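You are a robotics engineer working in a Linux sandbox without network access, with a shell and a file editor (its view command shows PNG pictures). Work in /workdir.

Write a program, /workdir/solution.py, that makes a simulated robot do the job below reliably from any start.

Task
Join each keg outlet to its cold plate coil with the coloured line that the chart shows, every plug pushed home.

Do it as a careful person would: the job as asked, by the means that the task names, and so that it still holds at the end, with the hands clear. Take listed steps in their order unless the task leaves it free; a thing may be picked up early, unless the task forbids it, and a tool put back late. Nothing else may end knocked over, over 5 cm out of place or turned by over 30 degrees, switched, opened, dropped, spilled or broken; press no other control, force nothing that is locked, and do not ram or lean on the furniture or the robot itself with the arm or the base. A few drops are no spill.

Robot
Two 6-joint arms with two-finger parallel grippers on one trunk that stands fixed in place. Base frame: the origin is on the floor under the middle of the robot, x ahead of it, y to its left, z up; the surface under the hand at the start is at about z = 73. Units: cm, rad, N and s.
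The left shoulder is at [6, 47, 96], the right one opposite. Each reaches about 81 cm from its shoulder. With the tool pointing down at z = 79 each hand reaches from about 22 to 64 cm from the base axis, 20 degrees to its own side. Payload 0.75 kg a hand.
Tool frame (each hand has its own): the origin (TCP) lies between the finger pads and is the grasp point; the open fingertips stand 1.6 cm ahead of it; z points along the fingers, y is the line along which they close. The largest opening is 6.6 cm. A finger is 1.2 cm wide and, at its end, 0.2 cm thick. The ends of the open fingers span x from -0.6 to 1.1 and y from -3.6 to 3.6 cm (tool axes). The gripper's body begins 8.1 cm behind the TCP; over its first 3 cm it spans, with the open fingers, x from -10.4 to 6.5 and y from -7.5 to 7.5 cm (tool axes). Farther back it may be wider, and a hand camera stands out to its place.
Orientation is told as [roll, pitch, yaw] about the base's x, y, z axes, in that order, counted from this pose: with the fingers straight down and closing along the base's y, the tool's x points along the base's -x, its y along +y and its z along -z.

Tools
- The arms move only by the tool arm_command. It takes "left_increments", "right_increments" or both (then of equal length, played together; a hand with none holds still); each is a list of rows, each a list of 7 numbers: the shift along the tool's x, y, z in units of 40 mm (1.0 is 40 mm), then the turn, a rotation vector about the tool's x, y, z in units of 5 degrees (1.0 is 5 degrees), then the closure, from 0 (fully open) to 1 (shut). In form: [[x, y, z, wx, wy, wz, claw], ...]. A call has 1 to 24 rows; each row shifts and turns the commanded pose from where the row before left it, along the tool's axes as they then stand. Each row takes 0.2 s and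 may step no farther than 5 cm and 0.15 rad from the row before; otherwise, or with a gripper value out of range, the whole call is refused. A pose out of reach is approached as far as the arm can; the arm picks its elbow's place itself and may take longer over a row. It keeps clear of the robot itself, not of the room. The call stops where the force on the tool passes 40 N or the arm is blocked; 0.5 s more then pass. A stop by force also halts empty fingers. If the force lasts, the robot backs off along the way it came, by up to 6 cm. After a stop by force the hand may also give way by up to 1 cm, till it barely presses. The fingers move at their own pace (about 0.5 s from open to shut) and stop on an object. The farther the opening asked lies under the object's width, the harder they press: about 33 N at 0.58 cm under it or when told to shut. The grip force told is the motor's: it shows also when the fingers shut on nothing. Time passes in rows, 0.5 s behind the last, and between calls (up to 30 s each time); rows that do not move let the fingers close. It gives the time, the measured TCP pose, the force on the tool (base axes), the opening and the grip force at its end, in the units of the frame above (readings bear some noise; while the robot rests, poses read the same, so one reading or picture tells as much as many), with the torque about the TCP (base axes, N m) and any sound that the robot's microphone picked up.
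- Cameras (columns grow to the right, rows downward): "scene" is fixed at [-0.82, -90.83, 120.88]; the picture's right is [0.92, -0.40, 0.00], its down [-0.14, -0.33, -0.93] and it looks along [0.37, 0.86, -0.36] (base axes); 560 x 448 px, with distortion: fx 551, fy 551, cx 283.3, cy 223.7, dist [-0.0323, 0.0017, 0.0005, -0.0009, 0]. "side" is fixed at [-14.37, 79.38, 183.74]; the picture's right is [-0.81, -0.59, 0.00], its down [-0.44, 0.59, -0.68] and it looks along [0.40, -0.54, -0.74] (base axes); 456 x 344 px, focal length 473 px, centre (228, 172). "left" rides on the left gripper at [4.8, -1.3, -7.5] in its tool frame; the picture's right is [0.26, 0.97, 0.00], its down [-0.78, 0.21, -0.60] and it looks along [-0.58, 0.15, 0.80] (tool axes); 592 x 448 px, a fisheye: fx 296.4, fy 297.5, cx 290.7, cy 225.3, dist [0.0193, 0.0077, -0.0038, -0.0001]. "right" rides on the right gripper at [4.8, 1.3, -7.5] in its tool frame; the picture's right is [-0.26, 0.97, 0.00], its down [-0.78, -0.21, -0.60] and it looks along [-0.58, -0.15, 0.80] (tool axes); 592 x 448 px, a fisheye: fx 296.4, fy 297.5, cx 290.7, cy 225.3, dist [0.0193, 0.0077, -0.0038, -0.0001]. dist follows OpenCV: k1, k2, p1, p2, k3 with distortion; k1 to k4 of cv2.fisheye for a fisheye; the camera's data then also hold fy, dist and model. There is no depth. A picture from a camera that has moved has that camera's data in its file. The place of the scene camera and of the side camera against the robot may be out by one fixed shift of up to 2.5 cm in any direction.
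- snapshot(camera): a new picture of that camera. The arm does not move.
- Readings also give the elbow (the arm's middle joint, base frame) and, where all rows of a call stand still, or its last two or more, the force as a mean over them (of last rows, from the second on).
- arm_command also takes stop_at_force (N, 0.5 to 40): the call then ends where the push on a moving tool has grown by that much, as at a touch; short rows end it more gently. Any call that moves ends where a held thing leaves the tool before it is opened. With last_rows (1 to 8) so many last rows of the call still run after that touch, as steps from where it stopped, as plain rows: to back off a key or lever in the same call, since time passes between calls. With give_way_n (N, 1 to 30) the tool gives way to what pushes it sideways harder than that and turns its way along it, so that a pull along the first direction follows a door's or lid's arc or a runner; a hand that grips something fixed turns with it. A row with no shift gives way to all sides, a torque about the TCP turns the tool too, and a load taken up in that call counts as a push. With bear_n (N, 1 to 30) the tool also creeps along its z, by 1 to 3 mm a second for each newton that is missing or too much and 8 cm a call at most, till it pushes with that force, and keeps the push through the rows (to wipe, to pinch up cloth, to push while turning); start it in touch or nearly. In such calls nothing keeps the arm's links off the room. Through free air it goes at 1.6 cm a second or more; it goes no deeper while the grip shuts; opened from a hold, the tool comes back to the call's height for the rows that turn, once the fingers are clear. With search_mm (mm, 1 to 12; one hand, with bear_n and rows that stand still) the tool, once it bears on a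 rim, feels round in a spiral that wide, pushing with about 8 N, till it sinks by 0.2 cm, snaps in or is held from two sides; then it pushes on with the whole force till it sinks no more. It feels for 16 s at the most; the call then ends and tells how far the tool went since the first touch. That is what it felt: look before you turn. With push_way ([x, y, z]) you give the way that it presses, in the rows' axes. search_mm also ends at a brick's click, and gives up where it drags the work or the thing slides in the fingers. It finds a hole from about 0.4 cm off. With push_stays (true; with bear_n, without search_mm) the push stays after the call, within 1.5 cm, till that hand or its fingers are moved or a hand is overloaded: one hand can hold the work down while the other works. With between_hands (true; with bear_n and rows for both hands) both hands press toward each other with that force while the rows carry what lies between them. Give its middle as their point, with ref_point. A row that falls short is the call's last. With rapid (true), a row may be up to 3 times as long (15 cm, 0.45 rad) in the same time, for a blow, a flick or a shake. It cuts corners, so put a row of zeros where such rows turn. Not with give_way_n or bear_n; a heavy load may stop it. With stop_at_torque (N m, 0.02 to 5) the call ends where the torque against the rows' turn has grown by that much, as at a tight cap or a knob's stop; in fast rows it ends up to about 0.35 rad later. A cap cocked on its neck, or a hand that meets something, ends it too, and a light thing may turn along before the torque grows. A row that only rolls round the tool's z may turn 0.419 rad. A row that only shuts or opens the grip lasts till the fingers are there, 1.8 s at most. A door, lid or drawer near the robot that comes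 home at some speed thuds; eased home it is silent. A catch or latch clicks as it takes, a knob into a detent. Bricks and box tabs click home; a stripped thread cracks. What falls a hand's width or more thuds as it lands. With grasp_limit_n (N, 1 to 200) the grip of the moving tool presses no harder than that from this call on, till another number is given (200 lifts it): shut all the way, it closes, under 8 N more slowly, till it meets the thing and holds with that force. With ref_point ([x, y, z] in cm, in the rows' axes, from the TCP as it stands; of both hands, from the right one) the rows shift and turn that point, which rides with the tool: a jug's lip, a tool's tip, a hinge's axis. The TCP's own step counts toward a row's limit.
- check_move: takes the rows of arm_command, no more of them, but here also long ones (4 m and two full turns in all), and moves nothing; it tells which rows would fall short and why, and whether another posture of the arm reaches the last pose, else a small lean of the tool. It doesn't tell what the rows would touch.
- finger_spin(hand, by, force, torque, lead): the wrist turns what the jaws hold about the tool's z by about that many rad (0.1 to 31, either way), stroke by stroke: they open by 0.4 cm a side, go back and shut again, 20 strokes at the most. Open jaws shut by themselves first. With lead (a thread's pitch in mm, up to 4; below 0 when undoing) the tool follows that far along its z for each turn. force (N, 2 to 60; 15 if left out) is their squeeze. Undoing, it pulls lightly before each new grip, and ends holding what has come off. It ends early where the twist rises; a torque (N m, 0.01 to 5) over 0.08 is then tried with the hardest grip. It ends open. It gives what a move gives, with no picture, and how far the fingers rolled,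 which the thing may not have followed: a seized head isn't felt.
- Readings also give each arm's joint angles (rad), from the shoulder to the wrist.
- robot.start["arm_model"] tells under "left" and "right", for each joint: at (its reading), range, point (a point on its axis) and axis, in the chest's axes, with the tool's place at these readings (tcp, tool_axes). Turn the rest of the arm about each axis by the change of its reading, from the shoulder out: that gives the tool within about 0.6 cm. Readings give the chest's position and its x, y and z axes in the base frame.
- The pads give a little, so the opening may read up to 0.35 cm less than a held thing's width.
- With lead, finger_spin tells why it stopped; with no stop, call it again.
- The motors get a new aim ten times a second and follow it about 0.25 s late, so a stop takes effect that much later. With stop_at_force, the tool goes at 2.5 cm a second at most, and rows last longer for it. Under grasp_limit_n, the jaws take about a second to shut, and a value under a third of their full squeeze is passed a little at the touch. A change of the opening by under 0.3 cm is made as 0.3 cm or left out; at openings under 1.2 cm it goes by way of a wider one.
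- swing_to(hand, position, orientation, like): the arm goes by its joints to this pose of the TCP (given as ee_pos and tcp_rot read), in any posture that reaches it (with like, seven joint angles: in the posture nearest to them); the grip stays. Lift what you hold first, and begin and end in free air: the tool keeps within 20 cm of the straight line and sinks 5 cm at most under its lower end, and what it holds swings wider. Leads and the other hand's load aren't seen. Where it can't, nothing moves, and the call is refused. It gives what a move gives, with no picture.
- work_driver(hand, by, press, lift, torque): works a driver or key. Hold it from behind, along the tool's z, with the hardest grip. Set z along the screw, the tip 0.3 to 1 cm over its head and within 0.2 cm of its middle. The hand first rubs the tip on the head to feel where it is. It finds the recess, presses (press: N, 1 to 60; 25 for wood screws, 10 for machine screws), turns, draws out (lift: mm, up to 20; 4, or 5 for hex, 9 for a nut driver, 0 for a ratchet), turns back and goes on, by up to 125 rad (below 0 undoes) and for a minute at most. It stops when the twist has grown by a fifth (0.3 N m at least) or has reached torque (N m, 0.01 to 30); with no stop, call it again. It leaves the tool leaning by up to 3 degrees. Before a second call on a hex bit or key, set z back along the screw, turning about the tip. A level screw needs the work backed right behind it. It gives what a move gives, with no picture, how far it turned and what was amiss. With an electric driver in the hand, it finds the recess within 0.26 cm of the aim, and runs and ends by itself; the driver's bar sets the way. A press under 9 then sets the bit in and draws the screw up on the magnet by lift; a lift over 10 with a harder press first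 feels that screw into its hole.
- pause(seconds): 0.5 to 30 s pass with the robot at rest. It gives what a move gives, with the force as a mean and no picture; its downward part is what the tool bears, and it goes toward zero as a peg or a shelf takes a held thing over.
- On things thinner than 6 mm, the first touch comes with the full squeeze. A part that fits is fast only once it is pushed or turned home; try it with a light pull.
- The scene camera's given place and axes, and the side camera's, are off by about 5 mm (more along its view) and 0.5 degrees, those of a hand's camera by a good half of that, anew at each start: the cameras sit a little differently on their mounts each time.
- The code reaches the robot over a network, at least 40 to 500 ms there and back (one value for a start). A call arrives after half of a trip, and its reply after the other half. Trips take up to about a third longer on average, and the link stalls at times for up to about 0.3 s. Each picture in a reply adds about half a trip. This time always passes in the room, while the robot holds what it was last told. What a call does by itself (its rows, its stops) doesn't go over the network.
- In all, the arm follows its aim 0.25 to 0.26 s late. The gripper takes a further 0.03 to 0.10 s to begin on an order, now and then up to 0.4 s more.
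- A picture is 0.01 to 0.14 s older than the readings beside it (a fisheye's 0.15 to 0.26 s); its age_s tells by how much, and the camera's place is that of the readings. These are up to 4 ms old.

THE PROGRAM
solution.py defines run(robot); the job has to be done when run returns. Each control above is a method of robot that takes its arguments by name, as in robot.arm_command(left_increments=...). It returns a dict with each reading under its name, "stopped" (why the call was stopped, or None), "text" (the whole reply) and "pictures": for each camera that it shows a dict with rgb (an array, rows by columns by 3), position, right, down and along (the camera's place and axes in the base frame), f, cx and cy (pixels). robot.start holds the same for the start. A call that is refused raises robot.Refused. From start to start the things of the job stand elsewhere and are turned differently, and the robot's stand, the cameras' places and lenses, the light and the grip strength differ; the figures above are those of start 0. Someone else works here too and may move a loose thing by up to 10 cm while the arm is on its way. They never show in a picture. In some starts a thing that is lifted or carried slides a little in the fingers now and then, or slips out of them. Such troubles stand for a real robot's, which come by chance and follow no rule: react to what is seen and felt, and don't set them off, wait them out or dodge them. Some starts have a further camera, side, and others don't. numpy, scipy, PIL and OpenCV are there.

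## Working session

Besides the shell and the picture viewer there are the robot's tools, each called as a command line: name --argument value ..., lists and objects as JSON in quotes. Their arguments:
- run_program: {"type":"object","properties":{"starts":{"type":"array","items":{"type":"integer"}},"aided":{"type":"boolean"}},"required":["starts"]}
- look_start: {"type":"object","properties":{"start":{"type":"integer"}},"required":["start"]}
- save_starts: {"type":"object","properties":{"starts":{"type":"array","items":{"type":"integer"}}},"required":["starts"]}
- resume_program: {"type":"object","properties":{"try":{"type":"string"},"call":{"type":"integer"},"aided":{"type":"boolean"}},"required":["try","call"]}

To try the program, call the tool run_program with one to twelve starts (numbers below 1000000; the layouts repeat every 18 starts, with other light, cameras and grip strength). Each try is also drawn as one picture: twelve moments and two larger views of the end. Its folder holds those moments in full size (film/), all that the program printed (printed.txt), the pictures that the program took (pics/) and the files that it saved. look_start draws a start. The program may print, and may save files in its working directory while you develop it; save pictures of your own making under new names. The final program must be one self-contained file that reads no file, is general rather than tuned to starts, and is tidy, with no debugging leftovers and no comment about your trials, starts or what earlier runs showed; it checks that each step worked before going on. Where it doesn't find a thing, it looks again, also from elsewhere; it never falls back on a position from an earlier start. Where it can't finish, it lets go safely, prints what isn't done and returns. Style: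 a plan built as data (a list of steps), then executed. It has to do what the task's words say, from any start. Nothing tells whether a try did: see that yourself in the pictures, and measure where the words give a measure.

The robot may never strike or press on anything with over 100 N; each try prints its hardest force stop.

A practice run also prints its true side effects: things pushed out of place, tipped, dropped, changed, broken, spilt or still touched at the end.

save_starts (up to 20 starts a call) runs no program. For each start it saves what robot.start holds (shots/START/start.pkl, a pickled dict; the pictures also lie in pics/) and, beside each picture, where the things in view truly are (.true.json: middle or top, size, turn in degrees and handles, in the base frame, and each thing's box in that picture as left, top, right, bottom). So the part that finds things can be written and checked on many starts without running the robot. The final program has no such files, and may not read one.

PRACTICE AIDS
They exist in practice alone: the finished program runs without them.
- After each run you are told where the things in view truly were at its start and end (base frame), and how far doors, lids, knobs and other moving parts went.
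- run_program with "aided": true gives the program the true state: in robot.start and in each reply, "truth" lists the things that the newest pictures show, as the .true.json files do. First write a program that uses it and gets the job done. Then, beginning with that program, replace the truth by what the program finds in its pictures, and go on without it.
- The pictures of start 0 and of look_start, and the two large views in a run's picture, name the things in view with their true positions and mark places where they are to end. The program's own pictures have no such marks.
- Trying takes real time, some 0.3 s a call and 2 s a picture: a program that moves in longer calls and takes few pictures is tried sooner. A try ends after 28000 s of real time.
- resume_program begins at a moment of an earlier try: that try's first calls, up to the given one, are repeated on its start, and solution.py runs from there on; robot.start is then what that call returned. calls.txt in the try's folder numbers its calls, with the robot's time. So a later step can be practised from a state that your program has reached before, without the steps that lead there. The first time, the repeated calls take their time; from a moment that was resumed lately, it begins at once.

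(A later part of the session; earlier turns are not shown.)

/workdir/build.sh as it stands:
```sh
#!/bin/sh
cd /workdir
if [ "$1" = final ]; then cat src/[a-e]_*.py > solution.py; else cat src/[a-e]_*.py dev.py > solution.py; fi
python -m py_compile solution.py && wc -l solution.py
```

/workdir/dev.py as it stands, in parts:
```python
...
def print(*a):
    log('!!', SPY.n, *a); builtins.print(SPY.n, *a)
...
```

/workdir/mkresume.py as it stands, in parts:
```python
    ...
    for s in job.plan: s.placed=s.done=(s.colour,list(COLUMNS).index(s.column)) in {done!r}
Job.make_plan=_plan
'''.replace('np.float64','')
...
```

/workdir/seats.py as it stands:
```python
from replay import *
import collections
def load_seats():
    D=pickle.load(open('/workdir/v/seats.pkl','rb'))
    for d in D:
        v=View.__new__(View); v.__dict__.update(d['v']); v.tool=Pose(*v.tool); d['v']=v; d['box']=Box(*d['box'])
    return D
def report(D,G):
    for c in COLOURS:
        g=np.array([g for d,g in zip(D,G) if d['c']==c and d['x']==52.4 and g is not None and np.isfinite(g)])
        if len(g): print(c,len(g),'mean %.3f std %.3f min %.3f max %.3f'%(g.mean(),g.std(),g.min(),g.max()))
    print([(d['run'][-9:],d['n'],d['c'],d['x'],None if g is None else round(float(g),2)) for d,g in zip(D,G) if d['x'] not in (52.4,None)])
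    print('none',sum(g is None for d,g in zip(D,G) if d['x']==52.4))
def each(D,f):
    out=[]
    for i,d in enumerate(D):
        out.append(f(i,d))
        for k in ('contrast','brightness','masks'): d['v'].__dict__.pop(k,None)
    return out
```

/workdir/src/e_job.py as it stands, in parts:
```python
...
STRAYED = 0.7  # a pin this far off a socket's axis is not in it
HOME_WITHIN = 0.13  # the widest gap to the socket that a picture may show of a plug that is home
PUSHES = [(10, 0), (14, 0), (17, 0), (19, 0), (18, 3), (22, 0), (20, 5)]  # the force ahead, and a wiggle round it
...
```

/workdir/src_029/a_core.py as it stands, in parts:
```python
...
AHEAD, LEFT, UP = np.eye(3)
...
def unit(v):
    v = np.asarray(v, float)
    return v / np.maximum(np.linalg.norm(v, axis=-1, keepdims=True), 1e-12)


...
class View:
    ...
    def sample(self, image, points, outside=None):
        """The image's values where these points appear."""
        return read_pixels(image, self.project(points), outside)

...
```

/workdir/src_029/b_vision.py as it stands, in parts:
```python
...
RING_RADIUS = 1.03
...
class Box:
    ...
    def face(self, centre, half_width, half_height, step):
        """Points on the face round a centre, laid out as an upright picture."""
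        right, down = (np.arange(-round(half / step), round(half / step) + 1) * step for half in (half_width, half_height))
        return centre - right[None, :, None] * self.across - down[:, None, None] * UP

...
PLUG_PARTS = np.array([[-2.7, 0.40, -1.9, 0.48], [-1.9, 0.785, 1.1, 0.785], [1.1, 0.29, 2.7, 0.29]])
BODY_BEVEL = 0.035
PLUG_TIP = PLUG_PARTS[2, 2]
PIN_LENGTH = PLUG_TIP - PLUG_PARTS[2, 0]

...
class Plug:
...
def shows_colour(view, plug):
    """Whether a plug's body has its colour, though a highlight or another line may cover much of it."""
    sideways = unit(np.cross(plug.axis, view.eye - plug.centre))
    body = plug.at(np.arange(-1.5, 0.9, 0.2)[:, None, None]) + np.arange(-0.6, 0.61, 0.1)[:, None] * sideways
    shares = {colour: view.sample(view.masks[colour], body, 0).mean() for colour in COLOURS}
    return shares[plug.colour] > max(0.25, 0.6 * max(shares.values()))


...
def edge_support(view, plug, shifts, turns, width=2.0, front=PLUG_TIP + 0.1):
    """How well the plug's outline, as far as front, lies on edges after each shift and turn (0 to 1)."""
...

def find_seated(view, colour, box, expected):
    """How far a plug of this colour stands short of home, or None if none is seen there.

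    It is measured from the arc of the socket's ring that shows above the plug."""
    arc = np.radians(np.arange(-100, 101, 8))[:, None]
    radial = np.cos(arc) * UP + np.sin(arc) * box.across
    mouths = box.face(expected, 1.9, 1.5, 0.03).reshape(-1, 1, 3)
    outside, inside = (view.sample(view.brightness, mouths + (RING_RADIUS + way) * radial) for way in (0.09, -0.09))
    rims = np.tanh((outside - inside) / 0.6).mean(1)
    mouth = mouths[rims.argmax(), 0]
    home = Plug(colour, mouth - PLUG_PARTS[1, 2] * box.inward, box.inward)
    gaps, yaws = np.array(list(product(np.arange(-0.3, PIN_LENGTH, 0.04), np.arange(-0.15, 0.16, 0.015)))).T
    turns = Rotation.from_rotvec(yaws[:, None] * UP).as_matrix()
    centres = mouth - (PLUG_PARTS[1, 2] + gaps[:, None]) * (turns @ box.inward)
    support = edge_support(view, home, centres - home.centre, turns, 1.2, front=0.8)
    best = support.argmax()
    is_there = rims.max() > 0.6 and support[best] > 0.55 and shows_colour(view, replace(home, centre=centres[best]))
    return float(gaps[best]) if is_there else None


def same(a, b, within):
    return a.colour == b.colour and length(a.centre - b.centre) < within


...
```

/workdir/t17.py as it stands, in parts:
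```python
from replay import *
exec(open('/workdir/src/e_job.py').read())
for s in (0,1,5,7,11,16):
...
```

```bash
cd /workdir; python - <<'E'
import re
p='src/b_vision.py'; s=open(p).read()
old=s[s.index('def find_seated('):s.index('def same(')]
new='''def narrow_gap(view, colour, mouth, axis):
    """The gap of a plug that is all but home, from the width of the band of socket that shows above it.

    A black plug merges with the socket's ring, till a gap lays the bright face inside the ring bare."""
    sideways = unit(np.cross(axis, view.eye - mouth))
    arc = np.radians(np.arange(-40, 41, 2))[:, None]
    radial = np.cos(arc) * np.cross(sideways, axis) + np.sin(arc) * sideways
    backs = np.arange(-0.4, 0.7, 0.005)
    ring, body = (view.sample(view.rgb.astype(np.float32), mouth - backs[:, None, None] * axis + radius * radial).mean(1)
                  for radius in (RING_RADIUS, PLUG_PARTS[1, 1]))
    shade, tint, on_body = ring[backs < 0.25].mean(1), np.ptp(body, axis=1), backs > 0.45
    rim = backs[np.argmax(shade < (shade[0] + shade.min()) / 2)]
    if colour == "black":
        before = body.mean(1) - body[on_body].mean() > 0.16 * np.ptp(shade)
    else:
        before = tint < (tint.min() + tint[on_body].mean()) / 2
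    return max(0.0, backs[before].max(initial=rim) - rim - FRONT_BEVEL)


def find_seated(view, colour, box, expected):
    """How far a plug of this colour stands short of home, or None if none is seen there.

    It is measured from the arc of the socket's ring that shows above the plug."""
    arc = np.radians(np.arange(-100, 101, 8))[:, None]
    radial = np.cos(arc) * UP + np.sin(arc) * box.across
    mouths = box.face(expected, 1.9, 1.5, 0.03).reshape(-1, 1, 3)
    outside, inside = (view.sample(view.brightness, mouths + (RING_RADIUS + way) * radial) for way in (0.09, -0.09))
    rims = np.tanh((outside - inside) / 0.6).mean(1)
    mouth = mouths[rims.argmax(), 0]
    home = Plug(colour, mouth - PLUG_PARTS[1, 2] * box.inward, box.inward)
    gaps, yaws = np.array(list(product(np.arange(-0.3, PIN_LENGTH, 0.04), np.arange(-0.15, 0.16, 0.015)))).T
    turns = Rotation.from_rotvec(yaws[:, None] * UP).as_matrix()
    centres = mouth - (PLUG_PARTS[1, 2] + gaps[:, None]) * (turns @ box.inward)
    support = edge_support(view, home, centres - home.centre, turns, 1.2, front=0.8)
    best = support.argmax()
    if rims.max() < 0.6 or support[best] < 0.55 or not shows_colour(view, replace(home, centre=centres[best])):
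        return None
    return float(gaps[best] if gaps[best] > 0.13 else narrow_gap(view, colour, mouth, turns[best] @ box.inward))


'''
s=s.replace(old,new)
s=s.replace('BODY_BEVEL = 0.035\n','BODY_BEVEL = 0.035\nFRONT_BEVEL = 0.09  # a plug\'s colour seems to end this far before its body does\n')
s=s.replace('FRONT_BEVEL','FRONT_SHADE')
open(p,'w').write(s)
p='src/e_job.py'; s=open(p).read()
s=s.replace('HOME_WITHIN = 0.13 ','HOME_WITHIN = 0.08 ')
open(p,'w').write(s)
E
cat > t39.py <<'E'
from seats import *
D=load_seats()
G=each(D,lambda i,d:find_seated(d['v'],d['c'],d['box'],d['m']))
report(D,G)
print('alarms',[(d['run'],d['n'],d['c'],round(g,2)) for d,g in zip(D,G) if d['x']==52.4 and g is not None and g>=0.08])
E
python t39.py | cut -c1-1800
```

```text
green 157 mean 0.007 std 0.009 min 0.000 max 0.045
orange 152 mean 0.006 std 0.012 min 0.000 max 0.065
black 158 mean 0.000 std 0.000 min 0.000 max 0.000
yellow 161 mean 0.005 std 0.009 min 0.000 max 0.045
blue 152 mean 0.007 std 0.011 min 0.000 max 0.050
[('_start116', 344, 'yellow', 51.5, 0.82), ('_start119', 106, 'blue', 51.7, 0.74), ('_start121', 372, 'blue', 52.0, 0.5), ('_start121', 581, 'yellow', 51.9, 0.38), ('_start126', 289, 'blue', 51.9, 0.46), ('_start126', 304, 'blue', 52.1, 0.26), ('1_start25', 458, 'green', 51.9, 0.46), ('1_start25', 604, 'orange', 51.7, 0.7), ('1_start27', 382, 'black', 51.8, 0.66), ('1_start27', 403, 'black', 51.9, 0.5), ('1_start28', 331, 'blue', 52.3, 0.09), ('1_start28', 709, 'blue', 52.3, 0.14), ('1_start31', 421, 'yellow', 51.9, 0.42), ('1_start33', 328, 'blue', 52.3, 0.05), ('1_start33', 1670, 'blue', 52.3, 0.06), ('1_start34', 143, 'blue', 51.9, 0.54), ('1_start34', 1406, 'blue', 52.3, 0.06), ('1_start34', 1414, 'orange', 52.2, 0.16), ('1_start35', 536, 'blue', 51.0, None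), ('1_start35', 538, 'blue', 51.0, None), ('1_start35', 540, 'blue', 51.0, None), ('1_start35', 847, 'blue', 52.3, 0.14), ('2_start34', 149, 'blue', 52.3, 0.1), ('2_start34', 301, 'black', 52.3, 0.14), ('2_start34', 531, 'yellow', 51.9, 0.42), ('2_start34', 576, 'blue', 52.3, 0.12), ('3_start18', 256, 'blue', 51.9, 0.54), ('3_start18', 271, 'blue', 52.3, 0.01), ('3_start18', 569, 'blue', 52.3, 0.03), ('3_start26', 644, 'black', 52.3, 0.0), ('3_start37', 154, 'black', 52.3, 0.0), ('3_start37', 534, 'black', 52.3, 0.0), ('3_start38', 472, 'yellow', 51.9, 0.58), ('3_start46', 405, 'yellow', 52.1, 0.26), ('start5002', 693, 'blue', 52.2, 0.16)]
none 3
alarms []
```

```bash
cd /workdir; sed -i 's/^Job.make_plan=_plan/    for s in job.plan: s.tries=1*s.placed\nJob.make_plan=_plan/' mkresume.py; python mkresume.py 031_start5002 0 none; tail -12 solution.py | cut -c1-200
```

```text
1828 solution.py
[('black', 0), ('black', 1), ('blue', 0), ('blue', 1), ('green', 0), ('green', 1), ('orange', 0), ('orange', 1), ('yellow', 0), ('yellow', 1)]
        log('boxes', [(b.middle, b.yaw, b.pitch) for b in j.boxes], j.table, [np.degrees(a.offsets) for a in j.arms], [a.mount_error for a in j.arms])
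        builtins.print('done', sum(s.done for s in j.plan), 'tries', [s.tries for s in j.plan], 'cpu', round(time.process_time() - t0))
        pickle.dump(dict(start={k: v for k, v in robot.start.items() if k != 'pictures'}, views=SPY.views, boxes=[(b.middle, b.yaw, b.pitch) for b in j.boxes], table=j.table), open('views.pkl', 'wb'))


def _plan(job):
    job.table=(73.01722911738914); job.boxes=[Box(np.array(m), y, p) for m, y, p in [([53.176474193690254, 9.740047427690977, 77.47369032175625], -0.14117626969686142, 5.005183663875371), ([53.0701739
    for a,(o,m) in zip(job.arms,[([0.024826828552516503, 0.002784150869878695, 0.0016846302359608688, -0.07291181003275113, 0.0052090903966084574, 0.03331913718078939], [0.0509472086773749, -0.0335324
    job.plan=[Step(c,col,Socket(job.boxes[k],{'green': (0, 1), 'orange': (1, 0), 'black': (2, 3), 'yellow': (3, 2), 'blue': (4, 4)}[c][k])) for c in ('black', 'blue', 'green', 'yellow', 'orange') for 
    for s in job.plan: s.placed=s.done=(s.colour,list(COLUMNS).index(s.column)) in {('orange', 0), ('black', 1), ('green', 1), ('yellow', 1), ('black', 0), ('blue', 1), ('green', 0), ('yellow', 0), ('
    for s in job.plan: s.tries=1*s.placed
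Job.make_plan=_plan
```

resume_program --try "030_start5002" --call 626 --aided true

```text
start 5002: the program ran to its end; ended at 1223 s after 42 calls; force stops 0; side effects: none; picture: runs/032_start5002/film.png
truly, at the start (base frame, cm): green beer line middle [40.6, 4.1, 73.4]; green line plug middle [45.4, 33.7, 73.8], turned 179.0 degrees; green line plug middle [36.0, -25.6, 73.8], turned -180.0 degrees; orange beer line middle [33.3, -15.7, 73.5]; orange line plug middle [25.8, 13.7, 73.8], turned 14.0 degrees; orange line plug middle [38.4, -45.7, 73.8], turned -172.0 degrees; black beer line middle [39.6, -4.8, 73.6]; black line plug middle [34.9, 25.2, 73.8], turned 5.0 degrees; black line plug middle [45.6, -34.6, 73.8], turned -170.0 degrees; yellow beer line middle [29.7, -0.4, 73.4]; yellow line plug middle [26.0, 29.2, 73.8], turned -162.0 degrees; yellow line plug middle [31.7, -30.4, 73.8], turned -169.0 degrees; blue beer line middle [46.9, -12.0, 73.4]; blue line plug middle [46.2, 18.4, 73.8], turned 5.0 degrees; blue line plug middle [47.7, -42.4, 73.8], turned -179.0 degrees
truly, at the end (base frame, cm): green beer line middle [38.9, 2.5, 75.1]; green line plug middle [52.4, 19.5, 77.5], turned 89.0 degrees; green line plug middle [52.4, -14.5, 77.5], turned 94.0 degrees; orange beer line middle [37.4, 2.2, 75.2]; orange line plug middle [52.4, 14.5, 77.5], turned -89.0 degrees; orange line plug middle [52.4, -9.5, 77.5], turned -91.0 degrees; black beer line middle [38.7, -7.5, 75.1]; black line plug middle [52.4, 9.5, 77.5], turned 87.0 degrees; black line plug middle [52.4, -24.5, 77.5], turned -78.0 degrees; yellow beer line middle [37.3, -7.7, 75.6]; yellow line plug middle [52.4, 4.5, 77.5], turned -89.0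 degrees; yellow line plug middle [52.4, -19.5, 77.5], turned 16.0 degrees; blue beer line middle [38.7, -17.2, 75.4]; blue line plug middle [52.4, -0.5, 77.5], turned -89.0 degrees; blue line plug middle [52.4, -29.5, 77.5], turned 90.0 degrees
42 All ten plugs are home.
done 10 tries [1, 1, 1, 1, 1, 1, 1, 1, 1, 1] cpu 2
```

```bash
cd /workdir; cut -c1-220 runs/032_start5002/log.txt | sed -n 20,90p
```

```text
> 10 inspect (<green L0>) -> None
    11 1170.3 [] l [29.54, 32.45, 106.61] F [ 1.3 -1.   1. ] w 5.04 [] 
    12 1173.3 ['check_seat'] r [50.64, -29.1, 85.64] F [-1.6 -1.   0. ] w 5.06 [] 
> 13 find_seated (view13) -> 0.16
> 13 check_seat (<blue R4>) -> 0.16
    14 1175.2 ['reseat'] r [50.64, -28.52, 82.95] F [ 0.2 -0.   0.8] w 2.86 [] 
    15 1177.2 ['reseat'] r [50.61, -28.47, 80.4] F [0.3 0.2 1.3] w 2.86 [('blue', [52.2, -29.5, 77.5], 90)] 
    16 1178.8 ['reseat'] r [50.48, -28.82, 79.04] F [-2.1 -1.   0.8] w 2.86 [('blue', [52.2, -29.5, 77.5], 90)] 
    17 1180.5 ['reseat'] r [51.28, -28.62, 78.42] F [-2.1 -0.9  1. ] w 2.86 [('blue', [52.2, -29.5, 77.5], 90)] 
    18 1181.9 ['reseat'] r [51.31, -28.62, 78.41] F [-4.1 -1.6  1.6] w 1.43 [('blue', [52.2, -29.5, 77.5], 90)] 
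> 18 depth [ 1.44 -0.    0.  ]
    19 1183.7 ['push_home'] r [51.34, -28.66, 78.41] F [-10.9  -1.7   1.7] w 1.43 [('blue', [52.3, -29.5, 77.5], 90)] 
> 19 depth [ 1.47 -0.03 -0.01]
    20 1185.5 ['push_home'] r [51.48, -28.71, 78.44] F [-10.9   1.6  -1.9] w 1.43 [('blue', [52.4, -29.5, 77.5], 90)] 
> 20 depth [ 1.61 -0.08  0.03]
    21 1187.1 ['push_home'] r [51.48, -28.73, 78.45] F [-15.8  -0.3  -3. ] w 1.43 [('blue', [52.4, -29.5, 77.5], 90)] 
> 21 depth [ 1.61 -0.09  0.03]
    22 1188.9 ['push_home'] r [51.5, -28.74, 78.42] F [-20.8   0.6   1.8] w 1.43 [('blue', [52.4, -29.5, 77.5], 90)] 
> 22 depth [ 1.62 -0.1   0.  ]
    23 1194.4 ['push_home'] r [51.54, -28.69, 78.36] F [-21.3  -1.5   4.1] w 1.43 [('blue', [52.4, -29.5, 77.5], 90)] 
> 23 depth [ 1.67 -0.06 -0.06]
    24 1196.1 ['push_home'] r [51.54, -28.7, 78.37] F [-21.2   0.5   1.2] w 1.43 [('blue', [52.4, -29.5, 77.5], 90)] 
> 24 depth [ 1.67 -0.09 -0.04]
    25 1201.5 ['push_home'] r [51.57, -28.66, 78.39] F [-18.1  -3.4  -2.2] w 1.43 [('blue', [52.4, -29.5, 77.5], 90)] 
    26 1203.5 ['push_home'] r [51.57, -28.69, 78.4] F [-17.8   0.3  -0.6] w 1.43 [('blue', [52.4, -29.5, 77.5], 90)] 
    27 1205.7 ['ease'] r [51.55, -28.62, 78.41] F [-3.9 -0.4  3.4] w 1.43 [('blue', [52.4, -29.5, 77.5], 90)] 
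    28 1206.9 ['ease'] r [51.55, -28.61, 78.41] F [-2.1 -0.4  1.9] w 1.43 [('blue', [52.4, -29.5, 77.5], 90)] 
> 28 ease () -> None
> 28 push_home (<blue R4>) -> False
    29 1208.3 ['let_go'] r [51.58, -28.57, 78.43] F [-0.1 -0.2  0.4] w 2.84 [('blue', [52.4, -29.5, 77.5], 90)] 
    30 1209.5 ['let_go'] r [51.24, -28.83, 80.2] F [ 1.7  1.3 -1.5] w 2.84 [('blue', [52.4, -29.5, 77.5], 90)] 
    31 1211.0 ['let_go'] r [50.59, -28.54, 85.65] F [ 2.3  0.9 -1.1] w 2.84 [] 
> 31 let_go () -> None
> 31 reseat (<blue R4>) -> False
    32 1212.2 ['check_seat'] r [51.25, -28.86, 86.3] F [-1.8 -0.4 -0.4] w 5.04 [] 
> 33 find_seated (view33) -> 0.00
> 33 check_seat (<blue R4>) -> 0.00
> 33 inspect (<blue R4>) -> None
    34 1213.9 ['check_seat'] r [51.59, -23.74, 86.0] F [-2.5 -1.3 -0.1] w 5.04 [] 
> 35 find_seated (view35) -> 0.00
> 35 check_seat (<black R3>) -> 0.00
> 35 inspect (<black R3>) -> None
    36 1215.6 ['check_seat'] r [51.25, -18.56, 85.47] F [-2.4 -1.2  0.1] w 5.04 [] 
> 37 find_seated (view37) -> 0.00
> 37 check_seat (<yellow R2>) -> 0.00
> 37 inspect (<yellow R2>) -> None
    38 1217.2 ['check_seat'] r [51.55, -13.63, 85.81] F [-2.  -1.9  0.2] w 5.04 [] 
> 39 find_seated (view39) -> 0.02
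> 39 check_seat (<green R1>) -> 0.02
> 39 inspect (<green R1>) -> None
    40 1218.9 ['check_seat'] r [51.33, -8.62, 85.7] F [-2.4 -2.6  0. ] w 5.04 [] 
> 41 find_seated (view41) -> 0.01
> 41 check_seat (<orange R0>) -> 0.01
> 41 inspect (<orange R0>) -> None
    42 1222.8 [] r [30.71, -33.07, 106.21] F [1.3 1.  0.9] w 5.04 [] 
> 42 put_down () -> None
> 42 put_down () -> None
!! 42 All ten plugs are home.
boxes [(array([53.18,  9.74, 77.47]), -0.14117626969686142, 5.005183663875371), (array([ 53.07, -19.3 ,  77.49]), -0.21701983465604538, 5.009176677076826)] 73.01722911738914 [array([ 1.42,  0.16,  0.1 , -4.18,  0.3 ,  1.
```

```bash
cd /workdir; ./build.sh final; diff final_029.py solution.py; cp solution.py final_033.py; cp -r src src_033; grep -nE "open\(|pickle|truth|import " solution.py
```

```text
1753 solution.py
494a495
> FRONT_SHADE = 0.09  # a plug's colour seems to end this far before its body does
714a716,734
> def narrow_gap(view, colour, mouth, axis):
>     """The gap of a plug that is all but home, from the width of the band of socket that shows above it.
> 
>     A black plug merges with the socket's ring, till a gap lays the bright face inside the ring bare."""
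>     sideways = unit(np.cross(axis, view.eye - mouth))
>     arc = np.radians(np.arange(-40, 41, 2))[:, None]
>     radial = np.cos(arc) * np.cross(sideways, axis) + np.sin(arc) * sideways
>     backs = np.arange(-0.4, 0.7, 0.005)
>     ring, body = (view.sample(view.rgb.astype(np.float32), mouth - backs[:, None, None] * axis + radius * radial).mean(1)
>                   for radius in (RING_RADIUS, PLUG_PARTS[1, 1]))
>     shade, tint, on_body = ring[backs < 0.25].mean(1), np.ptp(body, axis=1), backs > 0.45
>     rim = backs[np.argmax(shade < (shade[0] + shade.min()) / 2)]
>     if colour == "black":
>         before = body.mean(1) - body[on_body].mean() > 0.16 * np.ptp(shade)
>     else:
>         before = tint < (tint.min() + tint[on_body].mean()) / 2
>     return max(0.0, backs[before].max(initial=rim) - rim - FRONT_SHADE)
> 
> 
731,732c751,753
<     is_there = rims.max() > 0.6 and support[best] > 0.55 and shows_colour(view, replace(home, centre=centres[best]))
<     return float(gaps[best]) if is_there else None
---
>     if rims.max() < 0.6 or support[best] < 0.55 or not shows_colour(view, replace(home, centre=centres[best])):
>         return None
>     return float(gaps[best] if gaps[best] > 0.13 else narrow_gap(view, colour, mouth, turns[best] @ box.inward))
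1038c1059
< HOME_WITHIN = 0.13  # the widest gap to the socket that a picture may show of a plug that is home
---
> HOME_WITHIN = 0.08  # the widest gap to the socket that a picture may show of a plug that is home
10:from collections import namedtuple
11:from dataclasses import dataclass, field, replace
12:from functools import cache, cached_property
13:from itertools import groupby, product
15:import cv2
16:import numpy as np
17:from scipy.optimize import least_squares, linear_sum_assignment
18:from scipy.spatial.transform import Rotation
```

run_program --starts '[36000,36001,36002,36003,36004,36005,36006,36007,36008,36009,36010,36011]'

```text
start 36000: the program ran to its end; ended at 1404 s after 700 calls; force stops 0; side effects: none; picture: runs/033_start36000/film.png
truly, at the start (base frame, cm): green beer line middle [34.9, -8.5, 73.4]; green line plug middle [40.8, 21.1, 73.8], turned -23.0 degrees; green line plug middle [34.3, -38.8, 73.8], turned 180.0 degrees; orange beer line middle [30.6, 2.2, 73.5]; orange line plug middle [34.3, 32.3, 73.8], turned 178.0 degrees; orange line plug middle [22.9, -27.1, 73.8], turned -21.0 degrees; black beer line middle [48.7, 3.4, 73.4]; black line plug middle [54.9, 33.1, 73.8], turned 173.0 degrees; black line plug middle [44.2, -26.5, 73.8], turned 174.0 degrees; yellow beer line middle [29.8, -6.3, 73.4]; yellow line plug middle [29.8, 24.0, 73.9], turned -158.0 degrees; yellow line plug middle [31.9, -36.5, 73.9], turned -27.0 degrees; blue beer line middle [51.0, -13.6, 73.5]; blue line plug middle [45.0, 15.5, 73.8], turned -143.0 degrees; blue line plug middle [51.2, -43.9, 73.8], turned -1.0 degrees
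truly, at the end (base frame, cm): green beer line middle [38.7, 2.0, 75.2]; green line plug middle [52.4, 19.5, 77.5], turned -38.0 degrees; green line plug middle [52.4, -14.5, 77.5], turned 97.0 degrees; orange beer line middle [37.4, 1.9, 75.3]; orange line plug middle [52.4, 14.5, 77.5], turned 87.0 degrees; orange line plug middle [52.4, -9.5, 77.5], turned 89.0 degrees; black beer line middle [39.0, -7.9, 75.2]; black line plug middle [52.4, 9.5, 77.5], turned -88.0 degrees; yellow beer line middle [37.3, -6.5, 75.7]; yellow line plug middle [52.4, 4.5, 77.5], turned 92.0 degrees; yellow line plug middle [52.4, -19.5, 77.5], turned 68.0 degrees; blue beer line middle [38.0, -14.7, 74.9]; blue line plug middle [52.4, -0.5, 77.5], turned 81.0 degrees; blue line plug middle [52.4, -29.5, 77.5], turned -94.0 degrees
Trouble with the yellow line: it slipped from the fingers.
Trouble with the yellow line: it slipped from the fingers.
All ten plugs are home.

start 36001: the program ran to its end; ended at 1073 s after 561 calls; force stops 0; side effects: none; picture: runs/033_start36001/film.png
truly, at the start (base frame, cm): green beer line middle [33.6, 7.1, 73.4]; green line plug middle [32.7, 37.5, 73.8], turned 2.0 degrees; green line plug middle [34.4, -23.3, 73.8], turned -179.0 degrees; orange beer line middle [26.2, 3.8, 73.4]; orange line plug middle [26.3, 34.2, 73.8], turned 180.0 degrees; orange line plug middle [26.1, -26.6, 73.8], turned 0.0 degrees; black beer line middle [51.4, -14.8, 73.4]; black line plug middle [49.7, 15.5, 73.8], turned 3.0 degrees; black line plug middle [53.2, -45.2, 73.8], turned -177.0 degrees; yellow beer line middle [29.3, -8.3, 73.4]; yellow line plug middle [30.5, 22.1, 73.8], turned -178.0 degrees; yellow line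 plug middle [26.8, -38.5, 73.8], turned -3.0 degrees; blue beer line middle [42.5, -5.2, 73.4]; blue line plug middle [37.1, 24.7, 73.8], turned -169.0 degrees; blue line plug middle [48.0, -35.1, 73.8], turned -170.0 degrees
truly, at the end (base frame, cm): green beer line middle [38.7, 2.1, 75.4]; green line plug middle [52.4, 19.5, 77.5], turned -89.0 degrees; green line plug middle [52.4, -14.5, 77.5], turned -103.0 degrees; orange beer line middle [37.4, 2.1, 75.4]; orange line plug middle [52.4, 14.5, 77.5], turned -90.0 degrees; orange line plug middle [52.4, -9.5, 77.5], turned -89.0 degrees; black beer line middle [38.8, -7.9, 75.0]; black line plug middle [52.4, 9.5, 77.5], turned -85.0 degrees; black line plug middle [52.4, -24.5, 77.5], turned -75.0 degrees; yellow beer line middle [37.3, -7.5, 75.2]; yellow line plug middle [52.4, 4.5, 77.5], turned -89.0 degrees; yellow line plug middle [52.4, -19.5, 77.5], turned -91.0 degrees; blue beer line middle [38.1, -14.3, 75.3]; blue line plug middle [52.4, -0.5, 77.5], turned -86.0 degrees; blue line plug middle [52.4, -29.5, 77.5], turned 91.0 degrees
Trouble with the blue line: there is no room for the fingers.
All ten plugs are home.

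start 36002: the program ran to its end; ended at 976 s after 540 calls; force stops 0; side effects: none; picture: runs/033_start36002/film.png
truly, at the start (base frame, cm): green beer line middle [46.6, -20.6, 73.4]; green line plug middle [50.1, 9.4, 73.8], turned 0.0 degrees; green line plug middle [41.7, -50.5, 73.8], turned 174.0 degrees; orange beer line middle [25.4, -6.5, 73.4]; orange line plug middle [26.2, 24.0, 73.8], turned 178.0 degrees; orange line plug middle [24.7, -36.8, 73.8], turned -1.0 degrees; black beer line middle [45.6, -17.9, 73.7]; black line plug middle [43.8, 12.4, 73.8], turned -178.0 degrees; black line plug middle [49.4, -48.1, 73.9], turned 5.0 degrees; yellow beer line middle [30.1, -4.6, 73.4]; yellow line plug middle [30.8, 25.8, 73.8], turned 178.0 degrees; yellow line plug middle [29.4, -35.0, 73.8], turned -1.0 degrees; blue beer line middle [36.7, -13.0, 73.4]; blue line plug middle [37.6, 17.4, 73.8], turned 179.0 degrees; blue line plug middle [35.9, -43.3, 73.8], turned 178.0 degrees
truly, at the end (base frame, cm): green beer line middle [38.8, -3.1, 75.0]; green line plug middle [52.4, 14.5, 77.5], turned 64.0 degrees; green line plug middle [52.4, -19.5, 77.5], turned 91.0 degrees; orange beer line middle [37.4, -3.6, 75.3]; orange line plug middle [52.4, 9.5, 77.5], turned -25.0 degrees; orange line plug middle [52.4, -14.5, 77.5], turned -91.0 degrees; black beer line middle [38.8, -12.4, 75.3]; black line plug middle [52.4, 4.5, 77.5], turned 91.0 degrees; black line plug middle [52.4, -29.5, 77.5], turned 87.0 degrees; yellow beer line middle [37.3, -12.7, 75.4]; yellow line plug middle [52.4, -0.5, 77.5], turned -91.0 degrees; yellow line plug middle [52.4, -24.5, 77.5], turned 91.0 degrees; blue beer line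 middle [37.9, -20.4, 75.3]; blue line plug middle [52.4, -5.5, 77.5], turned -86.0 degrees; blue line plug middle [52.4, -34.5, 77.5], turned -91.0 degrees
Trouble with the black line: there is no room for the fingers.
All ten plugs are home.

start 36003: the program ran to its end; ended at 1137 s after 647 calls; force stops 0; side effects: none; picture: runs/033_start36003/film.png
truly, at the start (base frame, cm): green beer line middle [34.6, -8.4, 73.5]; green line plug middle [35.7, 21.8, 73.8], turned -1.0 degrees; green line plug middle [33.6, -38.7, 73.8], turned 179.0 degrees; orange beer line middle [26.4, -3.8, 73.4]; orange line plug middle [26.8, 26.6, 73.8], turned 179.0 degrees; orange line plug middle [26.0, -34.2, 73.8], turned 0.0 degrees; black beer line middle [35.0, 4.8, 73.7]; black line plug middle [33.0, 35.1, 73.8], turned -178.0 degrees; black line plug middle [39.0, -25.2, 73.8], turned 12.0 degrees; yellow beer line middle [30.8, -8.8, 73.4]; yellow line plug middle [31.3, 21.6, 73.8], turned 179.0 degrees; yellow line plug middle [30.3, -39.2, 73.8], turned -1.0 degrees; blue beer line middle [42.5, -7.8, 73.4]; blue line plug middle [46.1, 22.4, 73.8], turned 173.0 degrees; blue line plug middle [38.9, -38.0, 73.8], turned 173.0 degrees
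truly, at the end (base frame, cm): green beer line middle [40.1, -0.6, 75.3]; green line plug middle [52.4, 19.5, 77.5], turned -86.0 degrees; green line plug middle [52.4, -14.5, 77.5], turned -90.0 degrees; orange beer line middle [37.4, 1.7, 75.2]; orange line plug middle [52.4, 14.5, 77.5], turned 131.0 degrees; orange line plug middle [52.4, -9.5, 77.5], turned -91.0 degrees; black beer line middle [41.3, -3.4, 75.8]; black line plug middle [52.4, 9.5, 77.5], turned 90.0 degrees; black line plug middle [52.4, -24.5, 77.5], turned 89.0 degrees; yellow beer line middle [37.5, -8.6, 75.0]; yellow line plug middle [52.4, 4.5, 77.5], turned -88.0 degrees; yellow line plug middle [52.4, -19.5, 77.5], turned -92.0 degrees; blue beer line middle [38.1, -16.2, 75.2]; blue line plug middle [52.4, -0.5, 77.5], turned -89.0 degrees; blue line plug middle [52.4, -29.5, 77.5], turned 91.0 degrees
Trouble with the black line: the plug is not where it was seen.
All ten plugs are home.

start 36004: the program ran to its end; ended at 1262 s after 644 calls; force stops 0; side effects: none; picture: runs/033_start36004/film.png
truly, at the start (base frame, cm): green beer line middle [34.9, -7.6, 73.4]; green line plug middle [35.2, 22.8, 73.8], turned -120.0 degrees; green line plug middle [35.2, -38.0, 73.8], turned 180.0 degrees; orange beer line middle [32.4, 2.0, 73.6]; orange line plug middle [38.0, 31.9, 73.9], turned -31.0 degrees; orange line plug middle [26.6, -27.9, 73.8], turned 170.0 degrees; black beer line middle [47.5, -1.6, 73.4]; black line plug middle [48.8, 28.8, 73.8], turned -3.0 degrees; black line plug middle [46.1, -32.0, 73.8], turned 177.0 degrees; yellow beer line middle [28.9, 0.0, 73.4]; yellow line plug middle [28.3, 30.3, 73.8], turned 155.0 degrees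; yellow line plug middle [31.0, -30.4, 73.8], turned 1.0 degrees; blue beer line middle [41.1, -4.0, 73.4]; blue line plug middle [40.4, 26.4, 73.8], turned -178.0 degrees; blue line plug middle [41.8, -34.4, 73.8], turned -179.0 degrees
truly, at the end (base frame, cm): green beer line middle [38.5, 2.1, 75.9]; green line plug middle [52.4, 19.5, 77.5], turned -89.0 degrees; green line plug middle [52.4, -14.5, 77.5], turned -90.0 degrees; orange beer line middle [37.8, 3.6, 75.3]; orange line plug middle [52.4, 14.5, 77.5], turned -89.0 degrees; orange line plug middle [52.4, -9.5, 77.5], turned -89.0 degrees; black beer line middle [38.8, -8.1, 75.0]; black line plug middle [52.4, 9.5, 77.5], turned -88.0 degrees; black line plug middle [52.4, -24.5, 77.5], turned 93.0 degrees; yellow beer line middle [37.3, -7.6, 75.4]; yellow line plug middle [52.4, 4.5, 77.5], turned 9.0 degrees; yellow line plug middle [52.4, -19.5, 77.5], turned -91.0 degrees; blue beer line middle [38.1, -14.6, 75.2]; blue line plug middle [52.4, -0.5, 77.5], turned -88.0 degrees; blue line plug middle [52.4, -29.5, 77.5], turned 93.0 degrees
Trouble with the green line: there is no room for the fingers.
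Trouble with the green line: the fingers closed to 2.2 cm.
All ten plugs are home.

start 36005: the program ran to its end; ended at 1119 s after 622 calls; force stops 0; side effects: none; picture: runs/033_start36005/film.png
truly, at the start (base frame, cm): green beer line middle [35.7, -7.2, 73.4]; green line plug middle [35.8, 23.2, 73.8], turned 0.0 degrees; green line plug middle [35.6, -37.6, 73.8], turned 180.0 degrees; orange beer line middle [24.6, -3.9, 73.4]; orange line plug middle [25.3, 26.5, 73.8], turned 178.0 degrees; orange line plug middle [23.9, -34.2, 73.8], turned -1.0 degrees; black beer line middle [47.9, -1.8, 73.6]; black line plug middle [49.4, 28.3, 73.8], turned 0.0 degrees; black line plug middle [51.6, -31.1, 73.8], turned -160.0 degrees; yellow beer line middle [28.7, 6.9, 73.4]; yellow line plug middle [29.5, 37.3, 73.8], turned 178.0 degrees; yellow line plug middle [28.0, -23.5, 73.8], turned -1.0 degrees; blue beer line middle [47.2, -9.9, 73.8]; blue line plug middle [51.9, 20.0, 73.8], turned 167.0 degrees; blue line plug middle [47.9, -40.0, 73.8], turned 8.0 degrees
truly, at the end (base frame, cm): green beer line middle [38.7, 2.2, 75.1]; green line plug middle [52.4, 19.5, 77.5], turned -89.0 degrees; green line plug middle [52.4, -14.5, 77.5], turned -102.0 degrees; orange beer line middle [37.3, 2.2, 75.2]; orange line plug middle [52.4, 14.5, 77.5], turned -89.0 degrees; orange line plug middle [52.4, -9.5, 77.5], turned -93.0 degrees; black beer line middle [39.8, -8.5, 75.3]; black line plug middle [52.4, 9.5, 77.5], turned -90.0 degrees; black line plug middle [52.4, -24.5, 77.5], turned -90.0 degrees; yellow beer line middle [37.4, -7.8, 75.1]; yellow line plug middle [52.4, 4.5, 77.5], turned 87.0 degrees; yellow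 line plug middle [52.4, -19.5, 77.5], turned 93.0 degrees; blue beer line middle [39.0, -16.6, 75.3]; blue line plug middle [52.4, -0.5, 77.5], turned -89.0 degrees; blue line plug middle [52.4, -29.6, 77.5], turned 92.0 degrees
All ten plugs are home.

start 36006: the program ran to its end; ended at 1485 s after 643 calls; force stops 0; side effects: none; picture: runs/033_start36006/film.png
truly, at the start (base frame, cm): green beer line middle [32.4, 0.1, 73.4]; green line plug middle [30.8, 30.4, 73.8], turned 8.0 degrees; green line plug middle [37.0, -29.8, 73.8], turned -170.0 degrees; orange beer line middle [31.5, -19.8, 73.4]; orange line plug middle [25.2, 9.9, 73.8], turned 178.0 degrees; orange line plug middle [38.1, -49.5, 73.8], turned 10.0 degrees; black beer line middle [49.5, -18.8, 73.4]; black line plug middle [47.8, 11.6, 73.8], turned 3.0 degrees; black line plug middle [51.2, -49.1, 73.8], turned -177.0 degrees; yellow beer line middle [32.8, -8.0, 73.6]; yellow line plug middle [35.5, 22.1, 73.8], turned -178.0 degrees; yellow line plug middle [30.4, -38.1, 73.8], turned 0.0 degrees; blue beer line middle [41.7, -7.5, 73.4]; blue line plug middle [41.8, 22.9, 73.8], turned -180.0 degrees; blue line plug middle [41.7, -37.9, 73.8], turned 180.0 degrees
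truly, at the end (base frame, cm): green beer line middle [38.9, -4.0, 75.5]; green line plug middle [52.4, 14.5, 77.5], turned -88.0 degrees; green line plug middle [52.4, -19.5, 77.5], turned -91.0 degrees; orange beer line middle [37.5, -1.1, 75.4]; orange line plug middle [52.4, 9.5, 77.5], turned 87.0 degrees; orange line plug middle [52.4, -14.5, 77.5], turned 88.0 degrees; black beer line middle [38.8, -13.0, 75.0]; black line plug middle [52.4, 4.5, 77.5], turned 84.0 degrees; black line plug middle [52.4, -29.5, 77.5], turned 95.0 degrees; yellow beer line middle [38.2, -10.3, 75.8]; yellow line plug middle [52.4, -0.5, 77.5], turned -91.0 degrees; yellow line plug middle [52.4, -24.5, 77.5], turned 64.0 degrees; blue beer line middle [38.0, -20.5, 75.2]; blue line plug middle [52.4, -5.5, 77.5], turned -89.0 degrees; blue line plug middle [52.4, -34.5, 77.5], turned 101.0 degrees
Trouble with the green line: there is no room for the fingers.
All ten plugs are home.

start 36007: the program ran to its end; ended at 1192 s after 647 calls; force stops 0; side effects: none; picture: runs/033_start36007/film.png
truly, at the start (base frame, cm): green beer line middle [34.2, 12.6, 73.4]; green line plug middle [34.3, 42.7, 73.8], turned -173.0 degrees; green line plug middle [32.2, -17.5, 73.8], turned 180.0 degrees; orange beer line middle [25.2, 3.2, 73.4]; orange line plug middle [23.8, 33.6, 73.8], turned -178.0 degrees; orange line plug middle [26.6, -27.1, 73.8], turned 3.0 degrees; black beer line middle [48.8, 14.5, 73.5]; black line plug middle [46.3, 44.8, 73.8], turned -176.0 degrees; black line plug middle [51.3, -15.8, 73.8], turned 3.0 degrees; yellow beer line middle [36.5, -6.2, 73.5]; yellow line plug middle [26.7, 21.9, 73.8], turned 28.0 degrees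; yellow line plug middle [37.9, -36.2, 73.8], turned 174.0 degrees; blue beer line middle [48.8, 2.5, 73.6]; blue line plug middle [45.8, 32.6, 73.8], turned 6.0 degrees; blue line plug middle [51.0, -27.8, 73.8], turned -175.0 degrees
truly, at the end (base frame, cm): green beer line middle [38.6, 12.1, 75.3]; green line plug middle [52.4, 29.5, 77.5], turned 90.0 degrees; green line plug middle [52.4, -4.5, 77.5], turned -106.0 degrees; orange beer line middle [37.3, 12.3, 75.3]; orange line plug middle [52.4, 24.5, 77.5], turned 67.0 degrees; orange line plug middle [52.4, 0.5, 77.5], turned -92.0 degrees; black beer line middle [38.7, 1.6, 75.1]; black line plug middle [52.4, 19.5, 77.5], turned -84.0 degrees; black line plug middle [52.4, -14.5, 77.5], turned 95.0 degrees; yellow beer line middle [37.5, 1.4, 75.2]; yellow line plug middle [52.4, 14.5, 77.5], turned -86.0 degrees; yellow line plug middle [52.4, -9.5, 77.5], turned -86.0 degrees; blue beer line middle [38.5, -3.1, 75.2]; blue line plug middle [52.4, 9.5, 77.5], turned 90.0 degrees; blue line plug middle [52.4, -19.5, 77.5], turned 91.0 degrees
All ten plugs are home.

start 36008: the program ran to its end; ended at 1097 s after 579 calls; force stops 0; side effects: none; picture: runs/033_start36008/film.png
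truly, at the start (base frame, cm): green beer line middle [32.1, 4.7, 73.4]; green line plug middle [30.0, 34.8, 73.8], turned -169.0 degrees; green line plug middle [32.9, -25.4, 73.8], turned -172.0 degrees; orange beer line middle [23.4, -6.8, 73.4]; orange line plug middle [24.0, 23.6, 73.8], turned 175.0 degrees; orange line plug middle [23.1, -37.2, 73.8], turned 0.0 degrees; black beer line middle [48.6, -9.4, 73.4]; black line plug middle [47.9, 21.0, 73.8], turned 1.0 degrees; black line plug middle [49.4, -39.8, 73.8], turned -179.0 degrees; yellow beer line middle [36.3, -14.4, 73.5]; yellow line plug middle [25.6, 13.2, 73.8], turned -132.0 degrees; yellow line plug middle [37.5, -44.2, 73.8], turned -8.0 degrees; blue beer line middle [43.8, 5.3, 73.4]; blue line plug middle [41.4, 35.6, 73.8], turned -175.0 degrees; blue line plug middle [46.2, -25.0, 73.8], turned -176.0 degrees
truly, at the end (base frame, cm): green beer line middle [38.7, 2.3, 75.2]; green line plug middle [52.4, 19.5, 77.5], turned 88.0 degrees; green line plug middle [52.4, -14.5, 77.5], turned 93.0 degrees; orange beer line middle [37.3, 2.2, 75.2]; orange line plug middle [52.4, 14.5, 77.5], turned -88.0 degrees; orange line plug middle [52.4, -9.5, 77.5], turned -91.0 degrees; black beer line middle [46.2, -13.3, 76.5]; black line plug middle [52.4, 9.4, 77.5], turned 91.0 degrees; black line plug middle [52.4, -24.4, 77.5], turned 98.0 degrees; yellow beer line middle [37.8, -8.8, 75.1]; yellow line plug middle [52.4, 4.5, 77.5], turned -90.0 degrees; yellow line plug middle [52.4, -19.5, 77.5], turned -89.0 degrees; blue beer line middle [37.9, -15.6, 75.1]; blue line plug middle [52.4, -0.5, 77.5], turned -88.0 degrees; blue line plug middle [52.4, -29.5, 77.5], turned 91.0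 degrees
All ten plugs are home.

start 36009: the program ran to its end; ended at 1211 s after 672 calls; force stops 0; side effects: none; picture: runs/033_start36009/film.png
truly, at the start (base frame, cm): green beer line middle [42.3, 2.5, 73.4]; green line plug middle [42.2, 32.2, 73.8], turned -169.0 degrees; green line plug middle [32.3, -25.5, 73.8], turned -34.0 degrees; orange beer line middle [26.8, -13.0, 73.4]; orange line plug middle [27.4, 17.4, 73.8], turned 179.0 degrees; orange line plug middle [26.2, -43.3, 73.8], turned -1.0 degrees; black beer line middle [48.5, -2.6, 73.4]; black line plug middle [47.8, 27.6, 73.8], turned 3.0 degrees; black line plug middle [46.9, -32.9, 73.8], turned 175.0 degrees; yellow beer line middle [32.9, -0.1, 73.4]; yellow line plug middle [35.9, 30.2, 73.8], turned 174.0 degrees; yellow line plug middle [30.0, -30.3, 73.8], turned -4.0 degrees; blue beer line middle [43.9, -8.8, 73.7]; blue line plug middle [37.8, 21.0, 73.9], turned 6.0 degrees; blue line plug middle [51.5, -38.2, 73.8], turned -163.0 degrees
truly, at the end (base frame, cm): green beer line middle [38.7, 2.2, 75.2]; green line plug middle [52.4, 19.5, 77.5], turned 80.0 degrees; green line plug middle [52.4, -14.5, 77.5], turned -102.0 degrees; orange beer line middle [37.4, 2.2, 75.3]; orange line plug middle [52.4, 14.5, 77.5], turned -82.0 degrees; orange line plug middle [52.4, -9.5, 77.5], turned 90.0 degrees; black beer line middle [38.8, -8.4, 75.2]; black line plug middle [52.4, 9.5, 77.5], turned 80.0 degrees; black line plug middle [52.4, -24.5, 77.5], turned 92.0 degrees; yellow beer line middle [37.3, -6.9, 75.5]; yellow line plug middle [52.4, 4.5, 77.5], turned -90.0 degrees; yellow line plug middle [52.4, -19.5, 77.5], turned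 -90.0 degrees; blue beer line middle [38.1, -13.5, 75.4]; blue line plug middle [52.4, -0.5, 77.5], turned 95.0 degrees; blue line plug middle [52.4, -29.5, 77.5], turned -88.0 degrees
Trouble with the blue line: it slipped from the fingers.
Trouble with the green line: there is no room for the fingers.
Trouble with the yellow line: it slipped from the fingers.
All ten plugs are home.

start 36010: the program ran to its end; ended at 1051 s after 604 calls; force stops 0; side effects: none; picture: runs/033_start36010/film.png
truly, at the start (base frame, cm): green beer line middle [38.5, -15.3, 73.4]; green line plug middle [35.6, 15.0, 73.8], turned 5.0 degrees; green line plug middle [42.2, -45.5, 73.8], turned -177.0 degrees; orange beer line middle [24.4, -2.2, 73.4]; orange line plug middle [24.7, 28.2, 73.8], turned 179.0 degrees; orange line plug middle [24.1, -32.6, 73.8], turned 0.0 degrees; black beer line middle [39.3, 4.9, 73.4]; black line plug middle [36.0, 35.2, 73.8], turned 9.0 degrees; black line plug middle [41.8, -25.4, 73.8], turned 17.0 degrees; yellow beer line middle [31.4, -14.3, 73.4]; yellow line plug middle [27.8, 15.9, 73.8], turned -174.0 degrees; yellow line plug middle [34.9, -44.5, 73.8], turned 7.0 degrees; blue beer line middle [47.8, -13.4, 73.4]; blue line plug middle [49.7, 17.0, 73.8], turned 177.0 degrees; blue line plug middle [45.9, -43.7, 73.8], turned 176.0 degrees
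truly, at the end (base frame, cm): green beer line middle [38.7, 2.1, 75.2]; green line plug middle [52.4, 19.5, 77.5], turned 82.0 degrees; green line plug middle [52.4, -14.5, 77.5], turned 92.0 degrees; orange beer line middle [37.3, 2.2, 75.3]; orange line plug middle [52.4, 14.5, 77.5], turned -89.0 degrees; orange line plug middle [52.4, -9.5, 77.5], turned -92.0 degrees; black beer line middle [38.7, -7.8, 75.1]; black line plug middle [52.4, 9.5, 77.5], turned -85.0 degrees; black line plug middle [52.4, -24.5, 77.5], turned -85.0 degrees; yellow beer line middle [37.3, -7.7, 75.3]; yellow line plug middle [52.4, 4.5, 77.5], turned -88.0 degrees; yellow line plug middle [52.4, -19.5, 77.5], turned -91.0 degrees; blue beer line middle [38.0, -15.2, 75.2]; blue line plug middle [52.4, -0.5, 77.5], turned -89.0 degrees; blue line plug middle [52.4, -29.5, 77.5], turned 91.0 degrees
Trouble with the orange line: it slipped from the fingers.
All ten plugs are home.

start 36011: the program ran to its end; ended at 938 s after 543 calls; force stops 0; side effects: none; picture: runs/033_start36011/film.png
truly, at the start (base frame, cm): green beer line middle [30.5, 8.9, 73.5]; green line plug middle [29.8, 39.1, 73.8], turned 5.0 degrees; green line plug middle [33.1, -21.1, 73.8], turned -169.0 degrees; orange beer line middle [27.1, -7.9, 73.4]; orange line plug middle [26.2, 22.6, 73.8], turned -179.0 degrees; orange line plug middle [27.9, -38.2, 73.8], turned 2.0 degrees; black beer line middle [46.0, -8.3, 73.4]; black line plug middle [47.4, 22.0, 73.8], turned -3.0 degrees; black line plug middle [44.7, -38.7, 73.8], turned 177.0 degrees; yellow beer line middle [29.6, 3.0, 73.5]; yellow line plug middle [28.7, 33.5, 73.8], turned 179.0 degrees; yellow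 line plug middle [31.2, -27.3, 73.8], turned 2.0 degrees; blue beer line middle [42.9, 3.8, 73.5]; blue line plug middle [38.2, 33.9, 73.8], turned 8.0 degrees; blue line plug middle [50.2, -25.6, 73.8], turned -113.0 degrees
truly, at the end (base frame, cm): green beer line middle [39.5, 5.4, 75.5]; green line plug middle [52.4, 24.5, 77.5], turned -90.0 degrees; green line plug middle [52.4, -9.5, 77.5], turned -91.0 degrees; orange beer line middle [37.3, 7.5, 75.3]; orange line plug middle [52.4, 19.5, 77.5], turned -80.0 degrees; orange line plug middle [52.4, -4.5, 77.5], turned -93.0 degrees; black beer line middle [38.7, -2.8, 75.1]; black line plug middle [52.4, 14.5, 77.5], turned 89.0 degrees; black line plug middle [52.4, -19.5, 77.5], turned 99.0 degrees; yellow beer line middle [38.0, -3.6, 75.5]; yellow line plug middle [52.4, 9.5, 77.5], turned -87.0 degrees; yellow line plug middle [52.4, -14.5, 77.5], turned -92.0 degrees; blue beer line middle [37.9, -10.0, 75.0]; blue line plug middle [52.4, 4.5, 77.5], turned -60.0 degrees; blue line plug middle [52.4, -24.5, 77.5], turned -94.0 degrees
All ten plugs are home.
```

```bash
cd /workdir; python - <<'E'
import cv2,numpy as np,glob
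rows=[]
for run in ('033_start36000','033_start36008'):
    fs=sorted(glob.glob(f'/workdir/runs/{run}/pics/*.png'))[-10:]
    ims=[]
    for f in [fs[i] for i in (1,2,6,8)]:
        im=cv2.imread(f)[::-1,::-1].copy()
        im=np.clip(im*1.25,0,255).astype(np.uint8)
        im=cv2.resize(im,None,fx=0.8,fy=0.8,interpolation=cv2.INTER_AREA)
        cv2.putText(im,run[9:]+' '+f.split('/')[-1],(5,16),0,0.5,(0,255,255),1); ims.append(im)
    rows.append(np.hstack(ims))
cv2.imwrite('/workdir/v/a.png',np.vstack(rows))
E
```

```text
(no output)
```

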